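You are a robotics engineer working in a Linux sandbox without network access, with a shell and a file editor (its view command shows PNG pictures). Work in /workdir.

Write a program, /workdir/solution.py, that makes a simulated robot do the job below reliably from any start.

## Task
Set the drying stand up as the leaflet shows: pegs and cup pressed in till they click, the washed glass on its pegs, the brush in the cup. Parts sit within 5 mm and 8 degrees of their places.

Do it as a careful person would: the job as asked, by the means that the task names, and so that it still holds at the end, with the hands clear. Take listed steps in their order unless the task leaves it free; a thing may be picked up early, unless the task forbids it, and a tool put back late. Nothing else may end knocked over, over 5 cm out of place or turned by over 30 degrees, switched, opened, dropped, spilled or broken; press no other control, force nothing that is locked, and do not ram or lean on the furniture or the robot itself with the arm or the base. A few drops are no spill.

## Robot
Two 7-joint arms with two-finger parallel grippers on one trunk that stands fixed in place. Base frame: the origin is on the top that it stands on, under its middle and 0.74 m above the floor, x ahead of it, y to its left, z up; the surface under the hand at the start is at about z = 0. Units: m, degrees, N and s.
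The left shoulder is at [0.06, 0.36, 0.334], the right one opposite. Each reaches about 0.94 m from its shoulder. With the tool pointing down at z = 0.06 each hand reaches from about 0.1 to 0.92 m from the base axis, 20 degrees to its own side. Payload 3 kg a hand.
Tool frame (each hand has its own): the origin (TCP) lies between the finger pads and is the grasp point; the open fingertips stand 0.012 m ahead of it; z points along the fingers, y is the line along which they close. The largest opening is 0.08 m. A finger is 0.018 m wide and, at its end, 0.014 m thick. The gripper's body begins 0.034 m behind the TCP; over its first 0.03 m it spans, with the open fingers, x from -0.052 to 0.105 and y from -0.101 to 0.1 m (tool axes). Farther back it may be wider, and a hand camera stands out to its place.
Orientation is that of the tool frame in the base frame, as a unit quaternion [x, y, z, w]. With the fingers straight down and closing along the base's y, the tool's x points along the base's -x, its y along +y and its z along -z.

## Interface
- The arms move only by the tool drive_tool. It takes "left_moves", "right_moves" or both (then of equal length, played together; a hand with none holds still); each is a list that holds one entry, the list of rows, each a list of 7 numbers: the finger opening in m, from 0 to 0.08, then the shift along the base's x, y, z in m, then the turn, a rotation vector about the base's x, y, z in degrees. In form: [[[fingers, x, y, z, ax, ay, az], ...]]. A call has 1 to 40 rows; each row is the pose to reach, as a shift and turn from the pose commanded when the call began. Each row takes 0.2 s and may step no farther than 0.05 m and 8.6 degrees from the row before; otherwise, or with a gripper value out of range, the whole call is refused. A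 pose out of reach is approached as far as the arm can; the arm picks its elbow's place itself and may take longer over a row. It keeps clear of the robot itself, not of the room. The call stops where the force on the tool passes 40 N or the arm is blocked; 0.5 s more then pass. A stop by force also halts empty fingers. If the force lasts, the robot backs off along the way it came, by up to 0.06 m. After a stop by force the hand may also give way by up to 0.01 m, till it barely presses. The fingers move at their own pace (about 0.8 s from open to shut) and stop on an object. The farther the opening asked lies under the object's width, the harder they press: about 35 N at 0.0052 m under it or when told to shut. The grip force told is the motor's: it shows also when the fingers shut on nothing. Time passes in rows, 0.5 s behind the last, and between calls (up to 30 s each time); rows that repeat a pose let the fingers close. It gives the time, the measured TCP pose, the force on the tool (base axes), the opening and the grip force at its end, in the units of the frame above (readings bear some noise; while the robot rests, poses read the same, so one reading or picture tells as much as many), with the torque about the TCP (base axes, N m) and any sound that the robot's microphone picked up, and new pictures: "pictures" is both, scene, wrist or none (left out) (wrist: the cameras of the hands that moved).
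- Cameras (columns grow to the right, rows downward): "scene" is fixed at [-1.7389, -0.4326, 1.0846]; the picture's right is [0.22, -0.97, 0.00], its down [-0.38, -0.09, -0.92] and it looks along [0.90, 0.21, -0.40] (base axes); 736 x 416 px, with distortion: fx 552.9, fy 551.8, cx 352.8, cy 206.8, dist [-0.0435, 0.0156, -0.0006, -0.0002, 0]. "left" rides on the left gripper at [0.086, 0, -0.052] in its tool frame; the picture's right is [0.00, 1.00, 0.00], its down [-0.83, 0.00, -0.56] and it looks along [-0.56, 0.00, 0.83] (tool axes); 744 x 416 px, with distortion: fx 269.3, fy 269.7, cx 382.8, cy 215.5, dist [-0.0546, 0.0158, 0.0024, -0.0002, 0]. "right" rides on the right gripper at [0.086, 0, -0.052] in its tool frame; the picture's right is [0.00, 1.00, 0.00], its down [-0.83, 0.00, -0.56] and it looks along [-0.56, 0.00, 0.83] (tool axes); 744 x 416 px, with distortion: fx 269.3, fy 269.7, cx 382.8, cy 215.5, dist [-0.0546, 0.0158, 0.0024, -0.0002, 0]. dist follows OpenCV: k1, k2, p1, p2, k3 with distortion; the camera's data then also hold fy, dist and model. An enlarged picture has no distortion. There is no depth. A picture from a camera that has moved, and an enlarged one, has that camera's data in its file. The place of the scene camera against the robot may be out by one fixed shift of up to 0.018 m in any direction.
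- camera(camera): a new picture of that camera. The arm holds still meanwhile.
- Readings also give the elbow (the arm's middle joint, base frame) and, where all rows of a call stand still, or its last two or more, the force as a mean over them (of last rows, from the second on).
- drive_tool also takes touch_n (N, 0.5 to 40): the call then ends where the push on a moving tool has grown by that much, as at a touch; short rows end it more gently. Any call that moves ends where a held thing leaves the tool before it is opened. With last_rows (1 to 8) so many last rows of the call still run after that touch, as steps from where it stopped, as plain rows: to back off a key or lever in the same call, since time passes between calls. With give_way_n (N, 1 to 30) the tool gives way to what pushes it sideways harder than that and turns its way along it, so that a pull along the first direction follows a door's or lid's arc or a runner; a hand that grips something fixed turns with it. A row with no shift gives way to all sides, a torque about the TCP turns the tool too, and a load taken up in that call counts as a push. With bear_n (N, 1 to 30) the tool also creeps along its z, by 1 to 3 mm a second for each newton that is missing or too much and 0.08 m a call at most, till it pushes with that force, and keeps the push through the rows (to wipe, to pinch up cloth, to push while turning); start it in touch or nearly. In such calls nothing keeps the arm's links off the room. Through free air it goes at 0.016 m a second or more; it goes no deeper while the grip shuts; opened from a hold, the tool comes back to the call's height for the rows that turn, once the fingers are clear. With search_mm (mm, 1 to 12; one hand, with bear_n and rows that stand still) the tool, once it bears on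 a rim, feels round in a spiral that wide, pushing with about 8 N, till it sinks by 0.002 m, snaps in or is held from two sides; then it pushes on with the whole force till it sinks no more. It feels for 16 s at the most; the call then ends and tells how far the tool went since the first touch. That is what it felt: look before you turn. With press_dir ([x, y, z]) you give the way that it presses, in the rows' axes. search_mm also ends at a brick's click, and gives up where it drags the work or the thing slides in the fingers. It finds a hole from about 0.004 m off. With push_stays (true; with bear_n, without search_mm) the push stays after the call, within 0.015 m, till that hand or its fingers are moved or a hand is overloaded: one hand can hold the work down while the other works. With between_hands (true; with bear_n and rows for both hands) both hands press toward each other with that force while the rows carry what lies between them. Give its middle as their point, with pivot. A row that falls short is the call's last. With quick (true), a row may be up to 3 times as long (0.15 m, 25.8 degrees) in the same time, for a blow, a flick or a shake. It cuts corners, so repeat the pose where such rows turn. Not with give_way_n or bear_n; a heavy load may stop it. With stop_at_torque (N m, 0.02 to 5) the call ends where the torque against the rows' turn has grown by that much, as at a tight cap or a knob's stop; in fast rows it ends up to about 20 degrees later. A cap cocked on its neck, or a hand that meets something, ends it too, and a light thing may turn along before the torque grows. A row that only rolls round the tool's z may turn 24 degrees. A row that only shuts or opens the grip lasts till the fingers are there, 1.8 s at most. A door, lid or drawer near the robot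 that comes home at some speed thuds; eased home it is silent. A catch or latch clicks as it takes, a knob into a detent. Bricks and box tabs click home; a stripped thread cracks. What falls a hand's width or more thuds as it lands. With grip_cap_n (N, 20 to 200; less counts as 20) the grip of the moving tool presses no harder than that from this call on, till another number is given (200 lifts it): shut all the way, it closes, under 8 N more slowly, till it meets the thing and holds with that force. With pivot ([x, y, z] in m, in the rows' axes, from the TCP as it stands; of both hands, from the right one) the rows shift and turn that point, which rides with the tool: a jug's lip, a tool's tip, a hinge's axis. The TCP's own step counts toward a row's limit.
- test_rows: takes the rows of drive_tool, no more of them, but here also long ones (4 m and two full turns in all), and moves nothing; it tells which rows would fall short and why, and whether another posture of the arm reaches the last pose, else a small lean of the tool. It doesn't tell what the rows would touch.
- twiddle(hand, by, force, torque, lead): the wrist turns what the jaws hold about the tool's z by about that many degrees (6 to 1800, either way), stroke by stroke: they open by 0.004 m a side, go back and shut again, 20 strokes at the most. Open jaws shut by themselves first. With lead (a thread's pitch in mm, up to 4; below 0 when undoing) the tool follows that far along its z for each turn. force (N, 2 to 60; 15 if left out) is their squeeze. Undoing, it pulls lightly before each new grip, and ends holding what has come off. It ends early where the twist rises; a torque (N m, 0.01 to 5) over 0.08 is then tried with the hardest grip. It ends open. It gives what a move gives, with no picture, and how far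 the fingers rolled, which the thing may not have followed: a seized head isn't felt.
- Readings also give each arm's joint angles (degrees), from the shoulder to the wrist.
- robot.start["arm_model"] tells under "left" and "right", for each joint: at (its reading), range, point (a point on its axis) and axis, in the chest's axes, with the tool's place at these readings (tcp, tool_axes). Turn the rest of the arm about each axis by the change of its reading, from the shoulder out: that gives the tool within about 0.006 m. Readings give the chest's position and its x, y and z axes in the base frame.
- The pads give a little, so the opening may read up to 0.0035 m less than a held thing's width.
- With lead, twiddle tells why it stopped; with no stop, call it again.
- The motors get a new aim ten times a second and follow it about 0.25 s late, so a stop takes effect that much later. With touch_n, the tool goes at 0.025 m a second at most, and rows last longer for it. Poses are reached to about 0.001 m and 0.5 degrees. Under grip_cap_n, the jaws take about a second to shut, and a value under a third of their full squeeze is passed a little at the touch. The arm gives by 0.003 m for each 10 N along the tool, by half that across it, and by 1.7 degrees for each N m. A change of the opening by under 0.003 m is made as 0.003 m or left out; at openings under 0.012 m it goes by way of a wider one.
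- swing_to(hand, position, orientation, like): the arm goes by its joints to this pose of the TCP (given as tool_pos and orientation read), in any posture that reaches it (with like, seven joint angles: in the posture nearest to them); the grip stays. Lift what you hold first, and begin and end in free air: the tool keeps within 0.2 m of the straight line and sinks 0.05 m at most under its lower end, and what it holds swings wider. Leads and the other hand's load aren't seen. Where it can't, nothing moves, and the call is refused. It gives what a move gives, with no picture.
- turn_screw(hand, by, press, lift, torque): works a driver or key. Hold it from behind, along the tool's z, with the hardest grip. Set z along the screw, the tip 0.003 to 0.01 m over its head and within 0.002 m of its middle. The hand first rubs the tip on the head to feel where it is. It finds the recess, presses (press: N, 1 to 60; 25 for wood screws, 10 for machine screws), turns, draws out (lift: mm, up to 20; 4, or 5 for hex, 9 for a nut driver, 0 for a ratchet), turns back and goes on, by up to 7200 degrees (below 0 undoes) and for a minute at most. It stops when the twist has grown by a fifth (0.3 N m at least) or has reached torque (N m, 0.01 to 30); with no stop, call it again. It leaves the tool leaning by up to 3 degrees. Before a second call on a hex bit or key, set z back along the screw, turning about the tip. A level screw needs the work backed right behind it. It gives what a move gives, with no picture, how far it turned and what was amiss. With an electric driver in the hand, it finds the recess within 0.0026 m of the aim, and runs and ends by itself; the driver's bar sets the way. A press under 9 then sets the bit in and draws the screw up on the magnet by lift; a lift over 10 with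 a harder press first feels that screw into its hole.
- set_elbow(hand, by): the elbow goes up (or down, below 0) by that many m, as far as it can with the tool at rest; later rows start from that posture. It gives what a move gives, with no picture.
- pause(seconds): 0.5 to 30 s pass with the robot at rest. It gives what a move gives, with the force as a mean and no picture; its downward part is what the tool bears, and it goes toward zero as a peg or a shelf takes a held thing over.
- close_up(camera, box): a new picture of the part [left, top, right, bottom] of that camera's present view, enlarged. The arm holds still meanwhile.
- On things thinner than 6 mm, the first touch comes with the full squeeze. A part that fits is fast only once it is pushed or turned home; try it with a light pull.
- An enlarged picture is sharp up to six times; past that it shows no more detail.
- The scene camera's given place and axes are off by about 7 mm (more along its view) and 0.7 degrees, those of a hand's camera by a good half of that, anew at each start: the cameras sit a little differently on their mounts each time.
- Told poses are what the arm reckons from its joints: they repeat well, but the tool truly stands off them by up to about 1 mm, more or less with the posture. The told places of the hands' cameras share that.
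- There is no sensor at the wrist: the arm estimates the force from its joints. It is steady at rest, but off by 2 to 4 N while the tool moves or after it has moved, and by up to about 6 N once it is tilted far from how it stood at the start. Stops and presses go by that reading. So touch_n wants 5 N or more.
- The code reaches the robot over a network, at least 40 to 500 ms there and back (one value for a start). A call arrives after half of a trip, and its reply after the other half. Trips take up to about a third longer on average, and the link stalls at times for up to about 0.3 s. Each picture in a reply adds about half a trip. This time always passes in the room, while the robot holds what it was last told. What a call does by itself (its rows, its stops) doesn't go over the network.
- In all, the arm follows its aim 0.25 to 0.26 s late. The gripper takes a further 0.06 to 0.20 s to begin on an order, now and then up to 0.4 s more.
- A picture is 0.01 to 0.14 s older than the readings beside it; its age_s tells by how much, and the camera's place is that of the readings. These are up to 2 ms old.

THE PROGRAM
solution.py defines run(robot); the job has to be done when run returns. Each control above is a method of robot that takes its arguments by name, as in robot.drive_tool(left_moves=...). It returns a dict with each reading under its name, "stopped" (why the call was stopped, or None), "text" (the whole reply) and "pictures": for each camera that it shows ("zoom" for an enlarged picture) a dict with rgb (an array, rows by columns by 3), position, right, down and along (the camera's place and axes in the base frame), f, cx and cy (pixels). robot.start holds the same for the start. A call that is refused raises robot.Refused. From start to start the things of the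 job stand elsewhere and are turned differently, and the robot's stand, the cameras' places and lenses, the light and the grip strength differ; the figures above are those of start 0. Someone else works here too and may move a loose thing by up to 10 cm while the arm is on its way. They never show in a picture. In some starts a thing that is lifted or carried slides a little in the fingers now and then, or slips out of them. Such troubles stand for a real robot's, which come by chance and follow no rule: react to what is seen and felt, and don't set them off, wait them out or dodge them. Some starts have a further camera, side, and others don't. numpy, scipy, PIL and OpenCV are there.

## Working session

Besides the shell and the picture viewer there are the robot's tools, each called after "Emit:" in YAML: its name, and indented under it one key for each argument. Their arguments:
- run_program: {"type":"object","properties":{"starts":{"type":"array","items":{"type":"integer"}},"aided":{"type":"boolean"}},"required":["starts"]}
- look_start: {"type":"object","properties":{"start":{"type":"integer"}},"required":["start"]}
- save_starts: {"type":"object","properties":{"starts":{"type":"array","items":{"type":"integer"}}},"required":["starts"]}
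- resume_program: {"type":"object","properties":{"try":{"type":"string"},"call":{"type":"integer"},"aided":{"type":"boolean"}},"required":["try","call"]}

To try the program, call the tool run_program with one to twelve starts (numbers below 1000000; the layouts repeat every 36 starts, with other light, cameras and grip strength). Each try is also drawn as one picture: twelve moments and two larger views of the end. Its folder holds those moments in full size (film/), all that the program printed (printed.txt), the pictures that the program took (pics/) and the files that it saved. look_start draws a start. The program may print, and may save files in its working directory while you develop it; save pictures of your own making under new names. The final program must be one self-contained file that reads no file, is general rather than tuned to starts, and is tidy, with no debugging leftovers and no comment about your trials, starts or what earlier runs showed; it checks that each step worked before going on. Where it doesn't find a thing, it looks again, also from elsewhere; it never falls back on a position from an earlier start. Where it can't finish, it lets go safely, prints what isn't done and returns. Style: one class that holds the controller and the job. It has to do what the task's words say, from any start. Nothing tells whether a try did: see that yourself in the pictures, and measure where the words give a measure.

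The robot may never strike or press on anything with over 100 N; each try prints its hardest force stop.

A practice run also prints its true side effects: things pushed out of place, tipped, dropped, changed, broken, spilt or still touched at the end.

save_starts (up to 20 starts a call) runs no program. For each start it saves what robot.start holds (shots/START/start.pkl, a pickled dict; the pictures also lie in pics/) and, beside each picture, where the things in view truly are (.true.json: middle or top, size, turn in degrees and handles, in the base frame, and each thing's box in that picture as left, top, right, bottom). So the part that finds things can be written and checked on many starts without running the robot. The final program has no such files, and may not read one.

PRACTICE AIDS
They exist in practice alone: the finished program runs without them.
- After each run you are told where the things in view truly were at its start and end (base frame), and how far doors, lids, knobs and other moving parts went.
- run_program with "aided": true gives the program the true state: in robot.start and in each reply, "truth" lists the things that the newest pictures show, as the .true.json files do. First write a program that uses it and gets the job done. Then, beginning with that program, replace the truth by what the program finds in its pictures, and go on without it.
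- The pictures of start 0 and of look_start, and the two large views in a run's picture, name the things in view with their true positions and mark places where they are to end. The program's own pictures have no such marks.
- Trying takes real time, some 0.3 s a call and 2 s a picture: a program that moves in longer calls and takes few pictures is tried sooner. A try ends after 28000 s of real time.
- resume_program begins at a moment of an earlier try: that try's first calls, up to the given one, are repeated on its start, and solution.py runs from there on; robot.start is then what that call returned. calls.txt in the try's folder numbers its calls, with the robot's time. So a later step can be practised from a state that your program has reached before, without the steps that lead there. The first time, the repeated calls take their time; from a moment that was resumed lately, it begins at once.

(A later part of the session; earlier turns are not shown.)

```bash
cd /workdir; cat solution.py | sed -n 1,600p
```

```text
"""Sets up the drying stand: pegs and cup clicked in, glass on the pegs, brush in the cup.

Every part is a solid of revolution.  The hand cameras find it by fitting its outline, a
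planner picks a grip that serves both for taking it and for putting it in upright, and each
arm move is checked first against a model of the arms, the room and the other parts.
Lengths are in metres, angles in degrees.
"""
from functools import lru_cache
from itertools import islice
from types import SimpleNamespace as Record

import cv2
import numpy as np
from scipy.ndimage import gaussian_filter1d
from scipy.optimize import least_squares
from scipy.spatial import cKDTree
from scipy.spatial.transform import Rotation

HANDS = ("left", "right")
UP = np.array([0.0, 0.0, 1.0])

# The workplace, in the stand's frame: origin on the table under the middle of the base.
BOARD_TOP, BASE_TOP = 0.011, 0.031
BOARD = ((-0.15, -0.36, -0.1), (0.37, 0.36, BOARD_TOP))
BASE = ((-0.07, -0.115, -0.1), (0.07, 0.115, BASE_TOP))
NEXT_TABLE = ((-0.3, 0.72, -0.1), (0.5, 2.0, 0.3))
LEAFLET_FOOT, LEAFLET_LEAN, LEAFLET_HALF, LEAFLET_TOP = 0.168, 35.0, 0.212, 0.278
BACK_WALL, SIDE_WALL = 0.39, -0.64
SOCKETS = np.array([(x, y, BASE_TOP) for x in (0.034, -0.034) for y in (0.075, 0.0, -0.075)])
HOLE_RADIUS, RING_RADIUS = 0.005, 0.0085
BRUSH_HOLDER = (-0.08, -0.19, 0.0135, 0.041)
HOLDERS = [BRUSH_HOLDER] + [(x, y, 0.012, 0.028) for x in (-0.08, 0.02, 0.115) for y in (0.19, 0.3)]


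def kind(colour, steps, holds, takes, pinches, flat, propped):
    """A kind of part, from sizes in mm.

    steps are the (top, radius) of its cylinders from the foot up.  holds and takes are the (height, width) of
    places to grip it across: for putting it in, and for picking it up.  pinches are the (height, width, distance
    from the axis) of places to grip it lengthwise.  It rests at the angles flat from upright on a flat top,
    and at the angles propped on an edge or in a holder.
    """
    tops, radii = np.array([(0, 0)] + steps + [(0, 0)]).T
    outline, chamfer = [], 1.0 if colour in ("white", "yellow", "black") else 0.7
    for i in range(1, len(steps) + 1):
        for z, neighbour, way in ((tops[i - 1], radii[i - 1], 1), (tops[i], radii[i + 1], -1)):
            cut = [(z, radii[i] - chamfer), (z + way * chamfer, radii[i])]
            outline += cut[::way] if neighbour < radii[i] - chamfer else [(z, radii[i])]
    core = np.average((tops[:-2] + tops[1:-1]) / 2, weights=np.diff(tops[:-1]) * radii[1:-1] ** 2)
    return Record(colour=colour, outline=np.array(outline) / 1000, length=tops.max() / 1000, core=core / 1000,
                  sections=np.array([(-radii[1:-1], tops[:-2]), (radii[1:-1], tops[1:-1])]).swapaxes(1, 2) / 1000,
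                  holds=np.array(holds) / 1000, takes=np.array(takes) / 1000, pinches=np.array(pinches) / 1000,
                  flat=flat, tilts=flat + propped)


KINDS = {
    "long peg": kind("white", [(13, 5), (23, 19), (94, 3.5)], [(72, 7), (55, 7)], [(18, 38), (36, 7), (55, 7)],
                     [(18, 10, 16)], (102,), (0, 43, 90, 112)),
    "short peg": kind("yellow", [(13, 5), (23, 19), (58.3, 3.5)], [(42, 7), (48, 7)], [(18, 38), (36, 7), (48, 7)],
                      [(18, 10, 16)], (90,), (0, 43, 70, 113)),
    "cup": kind("black", [(13, 5), (59, 13.5)], [(47, 27), (52, 27)], [(23, 27), (36, 27), (50, 27)],
                [(29.5, 59, 0)], (90,), (0, 65, 108, 180)),
    "brush": kind("red", [(75, 6.9), (93.5, 1.1), (127, 6.8)], [(107, 14), (64, 14)], [(45, 14), (20, 14)],
                  [], (90,), (0, 80, 100)),
    "green glass": kind("green", [(24.4, 12.1), (92, 7.8)], [(70, 16), (82, 16)], [(38, 16), (13, 25), (62, 16)],
                        [], (0, 94), (25, 80)),
    "blue glass": kind("blue", [(8, 15.6), (66, 10.7), (86, 8.7)], [(78, 18), (57, 22)], [(36, 22), (22, 22), (54, 22)],
                       [], (0, 94), (25, 80)),
    "orange glass": kind("orange", [(18, 14.8), (27.5, 11.5), (48, 7.1)], [(40, 14.5)], [(10, 30), (42, 14.5)],
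                         [(24, 48, 0)], (0, 90), (25, 70, 105)),
    "purple glass": kind("purple", [(26, 12.3), (50, 7.3)], [(40, 15)], [(14, 25), (42, 15)],
                         [(25, 50, 0)], (0, 90), (25, 70, 102)),
    "pink glass": kind("pink", [(11, 17.1), (24.3, 11), (45, 7)], [(37, 14.5)], [(7, 35), (39, 14.5)],
                       [(22.5, 45, 0)], (0, 106), (25, 70, 90)),
}

# Colours, once the board has its own: hue, spread of hue, and the strengths at which they begin, are sure and end.
BOARD_COLOUR = np.array([0.88, 1.0, 1.17])
OPPONENTS = np.array([(1 / 3, 1 / 3, 1 / 3), (0.866, -0.866, 0), (0.5, 0.5, -1)])
PAINTS = {"yellow": (10, 10, 0.3, 0.55, 2), "red": (60, 10, 0.6, 0.8, 2)}
TINTS = {"orange": (28, 11, 0.15, 0.32, 1.2), "pink": (76, 22, 0.08, 0.18, 0.6), "purple": (146, 22, 0.08, 0.2, 2),
         "blue": (191, 14, 0.14, 0.3, 2), "green": (303, 38, 0.07, 0.18, 2)}

# How like a part a match has to be to count, to be acted on and to end the search.
LIKELY, SURE, CERTAIN = 0.3, 0.45, 0.6

# How much of a contour lies on edges where a part shows, and where it shows plainly.
EDGED, PLAIN = 0.55, 0.8

# The moves allowed for one step, the setbacks after which a held part is put down, and the cost of doing so.
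ROUNDS, TRIES, DETOUR = 40, 5, 9.0

# Rounds of views over the workplace: the points looked at on either side of the base, and from how far.
SURVEYS = [[(x, side * y, distance) for side in (-1, 1) for x, y in points] for points, distance in (
    (((0.15, 0.28), (0.02, 0.33), (-0.15, 0.2)), 0.36),
    (((0.09, 0.08), (0.14, 0.34), (-0.02, 0.46), (-0.08, 0.27), (-0.2, 0.17), (-0.15, 0.04)), 0.28))]

# The leaflet's steps in their order: the part and its socket; then the height of each kind's foot once it is home.
STEPS = (("long peg", 0), ("long peg", 2), ("cup", 1), ("short peg", 3), ("short peg", 4), ("short peg", 5),
         ("green glass", 0), ("blue glass", 2), ("brush", 1),
         ("orange glass", 3), ("purple glass", 4), ("pink glass", 5))
SEATS = dict.fromkeys(KINDS, 0.010) | {"long peg": -0.013, "short peg": -0.013, "cup": -0.013, "brush": 0.004}

# The arm: modified Denavit-Hartenberg links (a, d, alpha), and how readings map to their angles.
LINKS = ((0, 0.333, 0), (0, 0, -90), (0, 0.316, 90), (0.0825, 0, 90), (-0.0825, 0.384, -90),
         (0, 0, 90), (0.088, 0, 90))
TOOL_LENGTH, TOOL_TURN = 0.207, 135.0
ARM_FOOT = {"left": np.array([0.06, 0.36, 0.001]), "right": np.array([0.06, -0.36, 0.001])}
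JOINT_SIGN = {"left": np.array([-1, 1, -1, -1, -1, -1, -1]), "right": np.array([1, 1, 1, -1, 1, -1, 1])}
JOINT_ZERO = np.array([0, 0, 0, 0, 0, 180, 45])
JOINT_LOW = np.array([-164, -99, -164, 6, -164, -33, -209])
JOINT_HIGH = np.array([164, 99, 164, 174, 164, 179, 119])
JOINT_EASY = np.array([0, 0, 0, 125, 0, 60, -45])
JOINT_WEIGHT = np.array([0.6, 0.6, 0.8, 0.5, 0.5, 0.5, 0.08])
JOINT_SWEEP = np.array([1, 1, 1, 1, 0.6, 0.6, 0.3])

# Joint readings of a parked arm, and of one that has its load side on before the parked arm's camera.
PARKED = np.array([0, -25, 0, 118, 0, 87, 0])
SHOWING = np.array([28, 33, 22, 92, 76, 70, -21])

# Balls that cover the links (link, x, y, z, radius), and those of the fixed bodies.
ARM_BALLS = np.array([
    (0, 0, 0, -0.17, 0.06), (0, 0, 0, -0.12, 0.06), (0, 0, -0.03, -0.06, 0.06), (0, 0, -0.03, 0, 0.06),
    (0, 0, -0.075, 0, 0.06), (1, 0, 0, 0.03, 0.06), (1, 0, 0, 0.075, 0.06), (1, 0, -0.06, 0.03, 0.06),
    (1, 0, -0.12, 0, 0.06), (1, 0, -0.17, 0, 0.06), (2, 0, 0, -0.1, 0.06), (2, 0, 0, -0.06, 0.055),
    (2, 0.08, 0.06, 0, 0.055), (2, 0.08, 0.02, 0, 0.055), (3, 0, 0, 0.02, 0.055), (3, 0, 0, 0.06, 0.055),
    (3, -0.08, 0.06, 0, 0.055), (3, -0.08, 0.095, 0, 0.06), (4, 0, 0, -0.22, 0.06), (4, 0, 0.05, -0.18, 0.05),
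    (4, 0, 0.08, -0.14, 0.035), (4, 0, 0.09, -0.08, 0.035), (4, 0, 0.075, 0, 0.055), (4, 0, 0.04, 0, 0.055),
    (5, 0, 0, 0.005, 0.052), (5, 0.088, 0.035, 0, 0.052), (5, 0.088, -0.01, 0, 0.052), (6, 0, 0, 0.07, 0.05)])
FOREARM = 18
HAND_BALLS = np.array([(0, y, -0.07, 0.04) for y in (-0.075, -0.025, 0.025, 0.075)] + [
    (0.093, 0, -0.065, 0.025), (-0.04, 0, -0.062, 0.025), (0, -0.045, -0.01, 0.025),
    (0, 0.045, -0.01, 0.025), (0, 0, -0.01, 0.025), (0, -0.065, -0.13, 0.03), (0, 0.065, -0.13, 0.03)])
FOOT_BALLS = np.array([(0, 0, 0.03, 0.098), (0, 0, 0.125, 0.088), (-0.075, 0, 0.045, 0.075),
                       (-0.02, 0.06, 0, 0.04), (-0.02, -0.06, 0, 0.04), (-0.1, 0.06, 0, 0.04), (-0.1, -0.06, 0, 0.04)])
MAST_BALLS = np.array([(0, 0, 0.02, 0.058), (0, 0, 0.065, 0.055), (0.05, 0, 0.1, 0.035), (-0.08, 0, 0.1, 0.04),
                       (-0.13, 0, 0.9, 0.08)] + [(0.011 - 0.21 * z, 0, z, 0.04) for z in np.arange(0.12, 0.85, 0.05)])
FIXED_BALLS = np.concatenate([MAST_BALLS] + [FOOT_BALLS + np.r_[foot, 0] for foot in ARM_FOOT.values()])
FIXED = FIXED_BALLS[:, :3], FIXED_BALLS[:, 3]
FOOT_HULL = np.array([(x, side * y, z) for side in (1, -1) for x, y, z in (
    (0.075, 0.025, 0), (0.058, 0.06, 0), (0.03, 0.1, 0), (0.03, 0.1, 0.02), (-0.16, 0.1, 0), (-0.16, 0.1, 0.02),
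    (0.06, 0.025, 0.14), (0.025, 0.06, 0.14), (-0.1, 0.05, 0.14))])
SPOKES = np.array([(x, y, z) for x in (-1, 0, 1) for y in (-1, 0, 1) for z in (-1, 0, 1) if x or y or z], float)

# Boxes (low corner, high corner) that cover the hand in the tool frame, and the left finger's.
HAND_BOXES = np.array([
    ((-0.02, -0.101, -0.11), (0.02, 0.101, -0.034)), ((-0.052, -0.018, -0.082), (-0.02, 0.018, -0.044)),
    ((0.076, -0.022, -0.083), (0.108, 0.022, -0.048)), ((0.02, -0.008, -0.098), (0.08, 0.008, -0.068)),
    ((-0.032, -0.032, -0.11), (0.032, 0.032, -0.09)), ((-0.044, -0.044, -0.16), (0.044, 0.044, -0.106)),
    ((-0.022, -0.1, -0.15), (0.022, 0.1, -0.11))])
FINGER_BOXES = np.array([((-0.009, 0, -0.006), (0.009, 0.014, 0.012)),
                         ((-0.0105, 0.002, -0.034), (0.0105, 0.026, -0.006))])
PAD_MIDDLE = 0.003
OPEN, SPARE, EMPTY = 0.08, 0.016, 0.002
CAMERA_AT = np.array([0.086, 0.0, -0.052])
CAMERA_LEAN = 34.3


def unit(v):
    return v / np.maximum(np.linalg.norm(v, axis=-1, keepdims=True), 1e-12)


def angle(a, b):
    return np.degrees(np.arccos(np.clip(np.sum(unit(a) * unit(b), -1), -1, 1)))


def turn(axis, degrees):
    """Rotation matrices about coordinate axis 0, 1 or 2."""
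    c, s = np.cos(np.radians(degrees)), np.sin(np.radians(degrees))
    i, j = (axis + 1) % 3, (axis + 2) % 3
    m = np.zeros(np.shape(c) + (3, 3))
    m[..., axis, axis] = 1
    m[..., i, i], m[..., i, j], m[..., j, i], m[..., j, j] = c, -s, s, c
    return m


def frame(axes=np.eye(3), origin=(0, 0, 0)):
    pose = np.zeros(np.broadcast_shapes(np.shape(axes)[:-2], np.shape(origin)[:-1]) + (4, 4))
    pose[..., :3, :3], pose[..., :3, 3], pose[..., 3, 3] = axes, origin, 1
    return pose


def moved(pose, shift):
    return frame(pose[..., :3, :3], pose[..., :3, 3] + shift)


def into(pose, points):
    """Points given in a frame, expressed in that frame's parent."""
    return points @ np.swapaxes(pose[..., :3, :3], -1, -2) + pose[..., None, :3, 3]


def out_of(pose, points):
    return (points - pose[..., None, :3, 3]) @ pose[..., :3, :3]


def axis_frame(foot, axis):
    """A frame with z along the axis and y level."""
    axis = unit(np.asarray(axis, float))
    y = unit(np.cross(UP, axis)) if abs(axis[2]) < 0.9 else unit(np.cross(axis, (1.0, 0, 0)))
    return frame(np.column_stack([np.cross(y, axis), y, axis]), foot)


def pose_gap(a, b):
    """The shift and the rotation vector that take pose a to pose b."""
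    return b[:3, 3] - a[:3, 3], Rotation.from_matrix(b[:3, :3] @ a[:3, :3].T).as_rotvec(degrees=True)


def box_distance(points, low, high):
    d = np.maximum(np.subtract(low, points), points - high)
    return np.linalg.norm(np.maximum(d, 0), axis=-1) + np.minimum(d.max(-1), 0)


def ball_gap(a, a_radii, b, b_radii):
    """The least gap between two sets of balls, for each leading index."""
    square = (a * a).sum(-1)[..., None] + (b * b).sum(-1)[..., None, :] - 2 * a @ np.swapaxes(b, -1, -2)
    return (np.sqrt(np.maximum(square, 0)) - a_radii[:, None] - b_radii).min((-1, -2))


def surface_points(outline, spacing):
    """Points spread over a solid of revolution about z."""
    outline, points = np.vstack([(outline[0][0], 0), outline, (outline[-1][0], 0)]), []
    for a, b in zip(outline[:-1], outline[1:]):
        for z, r in np.linspace(a, b, max(1, round(np.linalg.norm(b - a) / spacing)), endpoint=False):
            t = np.linspace(0, 2 * np.pi, max(4, round(2 * np.pi * r / spacing)), endpoint=False)
            points.append(np.column_stack([r * np.cos(t), r * np.sin(t), np.full_like(t, z)]))
    return np.concatenate(points)


@lru_cache
def skin(name, spacing=0.007):
    return surface_points(KINDS[name].outline, spacing)


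def part_distance(name, points):
    """How far points, given in a part's frame, are from that part; 0 inside it."""
    section = np.stack([np.hypot(points[..., 0], points[..., 1]), points[..., 2]], -1)
    return np.maximum(box_distance(section[..., None, :], *KINDS[name].sections).min(-1), 0)


@lru_cache
def holder_points():
    return np.concatenate([surface_points([(BOARD_TOP, r), (top, r)], 0.007) + (x, y, 0) for x, y, r, top in HOLDERS])


def hand_boxes(opening):
    left = FINGER_BOXES + (0, opening / 2, 0)
    return np.concatenate([HAND_BOXES, left, np.sort(left * (1, -1, 1), axis=1)])


def box_edge_points(boxes):
    share = np.array([(x, y, z) for x in (0, 1) for y in (0, 0.25, 0.5, 0.75, 1) for z in (0, 1)])
    return (boxes[:, None, 0] * (1 - share) + boxes[:, None, 1] * share).reshape(-1, 3)


def link_frames(hand, joints):
    """The frames of the seven links and of the tool, for joint readings (..., 7)."""
    q = np.asarray(joints, float) * JOINT_SIGN[hand] + JOINT_ZERO
    pose, frames = frame(origin=ARM_FOOT[hand]), []
    for i, (a, d, alpha) in enumerate(LINKS):
        twist = turn(0, alpha)
        pose = pose @ frame(twist @ turn(2, q[..., i]), twist @ (a, 0, d))
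        frames.append(pose)
    return np.stack(frames + [pose @ frame(turn(2, TOOL_TURN), (0, 0, TOOL_LENGTH))], -3)


def arm_balls(frames):
    """Middles of the balls that cover an arm and its hand, and their radii."""
    link = ARM_BALLS[:, 0].astype(int)
    arm = [into(frames[..., i, :, :], ARM_BALLS[link == i, 1:4]) for i in range(7)]
    balls = np.concatenate(arm + [into(frames[..., 7, :, :], HAND_BALLS[:, :3])], -2)
    return balls, np.r_[ARM_BALLS[:, 4], HAND_BALLS[:, 3]]


def posture_gap(hand, a, b):
    """How far the links of an arm at the joint readings a are from where they are at b, at the most."""
    return np.linalg.norm((link_frames(hand, a) - link_frames(hand, b))[:, :3, 3], axis=1).max()


def joint_room(joints):
    return np.minimum(joints - JOINT_LOW, JOINT_HIGH - joints).min(-1)


def postures(hand, poses, step=8.0):
    """All joint readings that reach the tool poses, sampled over the last joint, and their pose index."""
    last = np.arange(JOINT_LOW[6] + 4, JOINT_HIGH[6] - 3, step) * JOINT_SIGN[hand][6] + JOINT_ZERO[6]
< truncated lines 286-304 >
... 1, 2], s * m[:, 0, 2]),
                                   s * np.arccos(np.clip(m[:, 2, 2], -1, 1)),
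                                   np.arctan2(s * m[:, 2, 1], -s * m[:, 2, 0])])
            found.append(np.column_stack([*shoulder, q4, q5, q6, q7]))
    joints = (np.concatenate(found) - JOINT_ZERO) * JOINT_SIGN[hand]
    joints = (joints - JOINT_LOW) % 360 + JOINT_LOW
    ok = joint_room(joints) > 3
    return joints[ok], np.tile(index, 4)[ok]


def straight_path(hand, joints, goal):
    """The joint readings along a straight tool move with the least joint motion, as the arm makes it."""
    joints = np.array(joints, float)
    start = link_frames(hand, joints)[7]
    shift, spin = pose_gap(start, goal)
    count = int(max(np.linalg.norm(shift) / 0.01, np.linalg.norm(spin) / 4)) + 1
    path = [joints]
    for t in np.arange(1, count + 1) / count:
        aim = frame(Rotation.from_rotvec(spin * t, degrees=True).as_matrix() @ start[:3, :3], start[:3, 3] + shift * t)
        for _ in range(3):
            frames = link_frames(hand, joints)
            axes = frames[:7, :3, 2] * JOINT_SIGN[hand][:, None]
            jacobian = np.hstack([np.cross(axes, frames[7, :3, 3] - frames[:7, :3, 3]), axes]).T
            miss, twist = pose_gap(frames[7], aim)
            error = np.r_[miss, np.radians(twist)]
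            joints = joints + np.degrees(jacobian.T @ np.linalg.solve(jacobian @ jacobian.T + 1e-5 * np.eye(6), error))
        if np.linalg.norm(error) > 1e-3 or np.abs(joints - path[-1]).max() > 15:
            return None
        path.append(joints)


def joint_line(a, b):
    return np.linspace(a, b, int(np.abs((b - a) * JOINT_SWEEP).max() / 2) + 2)


def swings(hand, a, b):
    """The corners that cut a stretch in joint space into swings along which the tool stays near a straight line."""
    tips = link_frames(hand, joint_line(a, b))[:, 7, :3, 3]
    stray = np.linalg.norm(tips - np.linspace(tips[0], tips[-1], len(tips)), axis=1).max()
    if stray < 0.12 and tips[:, 2].min() > min(tips[0, 2], tips[-1, 2]) - 0.025 and np.abs(b - a)[:6].max() < 80:
        return [b] if np.abs(b - a).max() > 0.3 else []
    return swings(hand, a, (a + b) / 2) + swings(hand, (a + b) / 2, b)


def make_grip(pose, width, cost=0.0, skew=0, span=None):
    """A grip: the tool's pose in the part's frame, and the part's width between the pads.

    A skewed grip comes in turned about the fingers' length and has to span more; the pads turn the part as they shut.
    """
    return Record(pose=pose, width=width, cost=cost, skew=skew, span=span or width)


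def hand_gaps(points, pose, opening):
    """How far each point is from the hand's body and from its fingers."""
    boxes = hand_boxes(opening)
    gaps = box_distance(out_of(pose, points)[:, None], boxes[:, 0], boxes[:, 1])
    return gaps[:, :len(HAND_BOXES)].min(1), gaps[:, len(HAND_BOXES):].min(1)


def cross_grips(name, places, leans, depths):
    """The grips across a kind of part at which neither fingers nor hand meet the rest of it, with their leans."""
    points = skin(name, 0.003)
    for rank, (height, width) in enumerate(places):
        wider = np.hypot(points[:, 0], points[:, 1]) > width / 2 + 0.0003
        for lean, depth in zip(*combinations(leans, depths)):
            axes = turn(1, lean + 180)
            pose = frame(axes, height * UP - (PAD_MIDDLE - depth) * axes[:, 2])
            body, fingers = hand_gaps(points, pose, width)
            if body.min() > 0.004 and fingers[wider].min(initial=1) > 0.0015:
                yield lean, make_grip(pose, width, (depth / 0.004) ** 2 + 0.7 * rank)


@lru_cache
def putting_grips(name):
    """The grips from above, by which a part can be put in."""
    return [make_grip(grip.pose, grip.width, grip.cost + (lean / 30) ** 2)
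            for lean, grip in cross_grips(name, KINDS[name].holds, range(-60, 61, 15), [0.0])]


@lru_cache
def square_grips(name):
    """All grips that come in square to a part: across it, or lengthwise."""
    shape = KINDS[name]
    found = [make_grip(grip.pose, grip.width, grip.cost + min(((abs(lean) - 90) / 50) ** 2, 1) + (lean > 0))
             for lean, grip in cross_grips(name, shape.takes, range(-180, 180, 15), (0, 0.004, -0.003, -0.0055))]
    return found + [make_grip(frame(turn(1, -90) @ turn(2, flip), (PAD_MIDDLE + aside, 0, height)), width, 2.5)
                    for height, width, aside in shape.pinches for flip in (90, -90)]


@lru_cache
def passing_grips(name):
    """The grips that leave the other hand room to take the part over."""
    rolls = frame(turn(2, np.arange(0, 360, 90)))
    return [grip for grip in square_grips(name) if any(
        passing_gap(grip, rolls @ way.pose, way.width).max() > 0.003 for way in putting_grips(name))]


@lru_cache
def lifting_grips(name):
    """The grips that serve at least for moving a part elsewhere: anywhere along it, and skewed ones too."""
    shape = KINDS[name]
    places = [(height, 2 * high[0]) for low, high in zip(*shape.sections) if high[0] > 0.003
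              for height in np.linspace(low[1], high[1], int((high[1] - low[1]) / 0.014) + 3)[1:-1]]
    found = list(square_grips(name))
    for place in places:
        for lean, grip in cross_grips(name, [place], range(-180, 180, 15), (0, -0.003, -0.0055)):
            for skew in (0, -15, 15, -30, 30, -45, 45) if 40 < abs(lean) < 140 else (0,):
                spans = (span for span in np.arange(grip.width, OPEN - 0.006, 0.004) if not skew
                         or np.min(hand_gaps(skin(name, 0.004), grip.pose @ frame(turn(2, skew)), span)) > 0)
                if span := next(spans, None):
                    cost = grip.cost + 1 + abs(skew) / 10 + abs(place[0] - shape.core) / 0.02
                    found.append(make_grip(grip.pose, grip.width, cost, skew, span))
    return found


def hands_gap(a, a_opening, b, b_opening):
    """The least gap between a hand at poses a and the other at poses b, along the axes that can part their boxes."""
    between = np.linalg.inv(a) @ b
    theirs = np.swapaxes(between[..., :3, :3], -1, -2)
    ours = np.broadcast_to(np.eye(3), theirs.shape)
    axes = np.concatenate([ours, theirs] + [unit(np.cross(axis, theirs)) for axis in np.eye(3)], -2)
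    spans = []
    for pose, opening in ((frame(), a_opening), (between, b_opening)):
        boxes = hand_boxes(opening)
        middles = axes @ np.swapaxes(into(pose, boxes.mean(1)), -1, -2)
        spans += [middles, np.abs(axes @ pose[..., :3, :3]) @ np.ptp(boxes, axis=1).T / 2]
    gaps = np.abs(spans[0][..., None] - spans[2][..., None, :]) - spans[1][..., None] - spans[3][..., None, :]
    return gaps.max(-3).min((-1, -2))


def passing_gap(give, hold, width):
    """The least gap between the hands while one comes to the poses hold and shuts, and the other opens and leaves."""
    steps = (0, 0.01, 0.025, 0.05)
    return np.min([hands_gap(give.pose, give.width, moved(hold, step * UP), width + SPARE) for step in steps]
                  + [hands_gap(backed(give.pose, step), give.width + SPARE, hold, width) for step in steps]
                  + [hands_gap(give.pose, give.width, hold, width)], 0)


def ways_in(stance):
    """Where a hand may come from to a part that rests: from above or aslant in the plane of its pads, far or near."""
    across = stance.pose[:3, 1]
    up = unit(UP - across * across[2])
    return [length * unit(up + slant * np.cross(up, across))
            for length in (0.065, 0.04) for slant in (0, 0.35, -0.35, 0.8, -0.8)]


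def backed(pose, distance):
    return moved(pose, -distance * pose[..., :3, 2])


def other_hand(hand):
    return HANDS[hand == "left"]


def combinations(*values):
    return [grid.ravel() for grid in np.meshgrid(*values, indexing="ij")]


def make_view(picture, hand):
    """A picture with its camera model; the pose is corrected later by the camera's mount."""
    axes = np.column_stack([picture["right"], picture["down"], picture["along"]])
    told = frame(Rotation.from_matrix(axes).as_matrix(), picture["position"])
    dist = np.zeros(5) if picture.get("dist") is None else np.array(picture["dist"], float)
    return Record(hand=hand, told=told, pose=told, dist=dist, rgb=picture["rgb"],
                  free=np.ones(picture["rgb"].shape[:2], np.uint8), tone=None, cue=(None, None), cover=None,
                  focal=np.array([picture["f"], picture.get("fy", picture["f"])]),
                  middle=np.array([picture["cx"], picture["cy"]]) - 0.5)


def edge_map(view):
    """The direction of the edge at each pixel, as the cosine and sine of twice its angle, faded where it is faint."""
    smooth = blur(view.tone, 0.7)
    across, down = (cv2.Sobel(smooth, -1, dx, 1 - dx, scale=1 / 8) for dx in (1, 0))
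    energy = (across ** 2 + down ** 2).sum(-1) + (0.015 * smooth[..., 0] + 1) ** 2
    return np.dstack([(across ** 2 - down ** 2).sum(-1), 2 * (across * down).sum(-1)]) * (view.free / energy)[..., None]


def ramp(value, low, high):
    return np.clip((value - low) / (high - low), 0, 1)


def colour_cue(view, colour):
    """How much each pixel looks like a part of that colour, from 0 to 1."""
    if view.cue[0] != colour:
        light, red, yellow = blur(view.tone, 0.8).transpose(2, 0, 1)
        level = np.median(light[::4, ::4])
        strength = np.hypot(red, yellow) / (light + 0.1 * level)
        millimetre = 0.001 * view.focal[0] / max(view.pose[2, 3], 0.1)
        if colour in TINTS:
            behind = cv2.medianBlur(view.rgb, min(int(35 * millimetre), 70) * 2 + 1)
            tint = np.log((blur(np.float32(view.rgb), 0.8) + 3) / (behind + 3.0))
            _, red, yellow = (tint @ OPPONENTS.T).transpose(2, 0, 1)
            strength = np.hypot(red, yellow)
        if colour == "black":
            cue = ramp(light / level, 0.68, 0.48) * ramp(strength, 0.3, 0.2)
        elif colour == "white":
            size = int(6.5 * millimetre) * 2 + 3
            ridge = cv2.morphologyEx(light, cv2.MORPH_TOPHAT, np.ones((size, size), np.uint8))
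            cue = ramp(ridge / (light + 1), 0.02, 0.1) * ramp(strength, 0.15, 0.09) * ramp(light / level, 0.6, 0.8)
        else:
            hue, spread, weak, strong, glaring = (PAINTS | TINTS)[colour]
            off = np.abs((np.degrees(np.arctan2(red, yellow)) - hue + 180) % 360 - 180)
            cue = ramp(off, spread + 5, spread - 3) * ramp(strength, weak, strong)
            cue = cue * ramp(strength, glaring + 0.1, glaring)
        view.cue = colour, np.float32(cue * view.free)
    return view.cue[1]


def project(view, points):
    """Pixels of points; those behind the camera or far beside it land outside the picture."""
    p = (points - view.pose[:3, 3]) @ view.pose[:3, :3]
    x, y = (np.clip(p[..., i] / np.maximum(p[..., 2], 1e-6), -2, 2) for i in (0, 1))
    k1, k2, p1, p2, k3 = view.dist
    r2 = x * x + y * y
    gain = 1 + r2 * (k1 + r2 * (k2 + r2 * k3))
    bent = [x * gain + 2 * p1 * x * y + p2 * (r2 + 2 * x * x), y * gain + p1 * (r2 + 2 * y * y) + 2 * p2 * x * y]
    return np.stack(bent, -1) * view.focal + view.middle


def in_picture(view, pixels, margin=2):
    """Whether pixels lie inside the picture and are not hidden by the camera's own hand."""
    inside = ((pixels >= margin) & (pixels <= np.array(view.rgb.shape[1::-1]) - 1 - margin)).all(-1)
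    return inside & (sample(view.free, pixels) > 0)


def shade(view, points):
    """Notes how near to the camera known things come at each pixel, from points on them."""
    depths = out_of(view.pose, points)[:, 2]
    view.cover = np.full(view.free.shape, 9, np.float32)
    for depth, *pixel in sorted(np.column_stack([depths, project(view, points)])[depths > 0.03].tolist(), reverse=True):
        cv2.circle(view.cover, np.int32(pixel), int(0.004 * view.focal[0] / depth), depth + 0.008, -1)


def in_sight(view, points):
    """Whether points show in the picture, with neither the hand nor a known thing in front of them."""
    pixels = project(view, points)
    open_ = view.cover is None or out_of(view.pose, points)[:, 2] < sample(view.cover, pixels)
    return in_picture(view, pixels, 4) & open_


def sample(image, pixels):
    """The image's values at pixels (..., 2)."""
    flat = np.resize(pixels.astype(np.float32).reshape(-1, 2), (pixels[..., 0].size // 1024 + 1, 1024, 2))
    values = cv2.remap(image, flat, None, cv2.INTER_LINEAR, borderMode=cv2.BORDER_REPLICATE)
    return values.reshape(-1, *image.shape[2:])[:pixels[..., 0].size].reshape(pixels.shape[:-1] + image.shape[2:])


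def plan_grid(low, high, height, spacing):
    x, y = np.meshgrid(np.arange(low[0], high[0], spacing), np.arange(low[1], high[1], spacing), indexing="ij")
    return np.stack([x, y, np.full_like(x, height)], -1)


def blur(image, sigma):
    return cv2.GaussianBlur(image, (0, 0), sigma)


def ring_map(view, grid, spacing):
    """How much each place of a level grid looks like the middle of a socket's white ring."""
    pixels = project(view, grid)
    plan = sample(np.float32(view.rgb).mean(-1), pixels)
    half = int(0.013 / spacing)
    radius = np.hypot(*np.mgrid[-half:half + 1, -half:half + 1]) * spacing
    pattern = blur(np.float32((radius > HOLE_RADIUS) & (radius < RING_RADIUS)), 0.0008 / spacing)
    padded = cv2.copyMakeBorder(plan, *[half] * 4, cv2.BORDER_REPLICATE)
    match = cv2.matchTemplate(padded, pattern, cv2.TM_CCOEFF_NORMED)
    return match * in_picture(view, pixels, 6)


def match_sockets(view, middle, radius):
    """How well the best pose of the base within a square round the middle fits the rings in a view, and that pose."""
    grid = plan_grid(middle - radius, middle + radius, BASE_TOP, 0.001)
    match = blur(cv2.dilate(ring_map(view, grid, 0.001), np.ones((5, 5))), 1)
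    best = 0, None
    for yaw in range(-88, 89, 2):
        steps = np.round(SOCKETS @ turn(2, yaw).T / 0.001).astype(int)
        total = sum(np.roll(match, -step[:2], (0, 1)) for step in steps) / len(steps)
        if total.max() > best[0]:
            best = total.max(), frame(turn(2, yaw), grid.reshape(-1, 3)[total.argmax()] * (1, 1, 0))
    return best


def ring_middle(view, guess, reach):
    """The middle of the ring near a guessed place, on the same level, or None."""
    spacing = 0.0005
    grid = plan_grid(guess - reach - 0.013, guess + reach + 0.013, guess[2], spacing)
    match = ring_map(view, grid, spacing) * (np.linalg.norm(grid - guess, axis=-1) < reach)
    if match.max() < 0.7:
        return None
    middle = grid.reshape(-1, 3)[match.argmax()]
    around = np.radians(np.arange(0, 360, 7.5))
    spokes = np.column_stack([np.cos(around), np.sin(around), 0 * around])
    radii = np.arange(0.003, 0.0115, 0.0002)
    for _ in range(4):
        light = sample(np.float32(view.rgb).mean(-1), project(view, middle + spokes[:, None] * radii[:, None]))
        light = np.maximum(light - (light.max(1, keepdims=True) + np.median(light[:, -1])) / 2, 0) + 1e-9
        reach_out = light @ radii / light.sum(1)
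```

```bash
cd /workdir; grep -n "pause" solution.py; ls runs/030_start100 runs/030_start100/film; ls runs/030_start100/pics | head; for d in runs/030_*; do echo "== $d"; grep -B4 -A1 pause $d/calls.txt | cut -c1-160; done | head -170
```

```text
1668:        self.now = self.robot.pause(seconds=1.0)
runs/030_start100:
calls.txt
film
film.png
pics
printed.txt
solution.py

runs/030_start100/film:
00_0s.png
01_26s.png
02_77s.png
03_105s.png
04_139s.png
05_174s.png
06_219s.png
07_288s.png
08_358s.png
09_447s.png
10_560s.png
11_671s.png
000_left.json
000_left.png
000_right.json
000_right.png
000_scene.json
000_scene.png
006_left.json
006_left.png
008_left.json
008_left.png
== runs/030_start100
37 85.5 s drive_tool
38 87.3 s drive_tool
39 92.1 s swing_to
40 92.2 s close_up
41 96.0 s pause
42 98.2 s swing_to
--
162 330.1 s drive_tool
163 331.9 s drive_tool
164 333.7 s drive_tool
165 337.7 s swing_to
166 339.4 s pause
167 343.2 s swing_to
--
263 505.1 s drive_tool
264 508.3 s drive_tool
265 510.2 s drive_tool
266 511.9 s drive_tool
267 513.5 s pause
268 515.9 s swing_to
--
304 572.7 s swing_to
305 575.2 s swing_to
306 576.3 s swing_to
307 576.4 s close_up
308 579.4 s pause
309 580.4 s swing_to
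== runs/030_start101
97 192.1 s drive_tool
98 195.3 s drive_tool
99 197.0 s drive_tool
100 198.6 s drive_tool
101 200.2 s pause
102 201.3 s swing_to
--
219 418.0 s drive_tool
220 419.7 s drive_tool
221 424.1 s swing_to
222 424.2 s close_up
223 428.0 s pause
224 432.1 s swing_to
== runs/030_start102
131 279.6 s swing_to
132 284.3 s swing_to
133 285.7 s swing_to
134 285.9 s close_up
135 289.2 s pause
136 290.5 s swing_to
--
158 332.3 s drive_tool
159 339.6 s swing_to
160 340.9 s swing_to
161 341.1 s close_up
162 345.5 s pause
163 347.9 s swing_to
== runs/030_start103
== runs/030_start104
38 88.0 s drive_tool
39 91.2 s drive_tool
40 93.1 s drive_tool
41 94.3 s drive_tool
42 96.0 s pause
43 98.4 s swing_to
--
81 171.6 s camera
82 172.7 s drive_tool
83 175.5 s drive_tool
84 176.6 s drive_tool
85 178.2 s pause
86 180.2 s swing_to
== runs/030_start105
130 325.0 s drive_tool
131 326.4 s swing_to
132 329.3 s swing_to
133 329.6 s camera
134 331.8 s pause
135 334.8 s swing_to
--
217 502.2 s swing_to
218 504.3 s swing_to
219 506.0 s swing_to
220 506.4 s close_up
221 508.5 s pause
222 510.1 s swing_to
== runs/030_start106
233 532.3 s drive_tool
234 533.8 s swing_to
235 537.5 s swing_to
236 537.8 s camera
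237 540.2 s pause
238 542.3 s swing_to
== runs/030_start107
196 442.6 s drive_tool
197 444.8 s drive_tool
198 446.3 s drive_tool
199 447.8 s drive_tool
200 449.8 s pause
201 451.8 s swing_to
== runs/030_start108
== runs/030_start109
== runs/030_start110
51 111.2 s swing_to
52 113.7 s swing_to
53 116.1 s swing_to
54 116.3 s close_up
55 121.0 s pause
56 122.9 s swing_to
== runs/030_start111
77 149.3 s swing_to
78 151.4 s swing_to
79 153.5 s swing_to
80 153.6 s close_up
81 157.5 s pause
82 160.1 s swing_to
```

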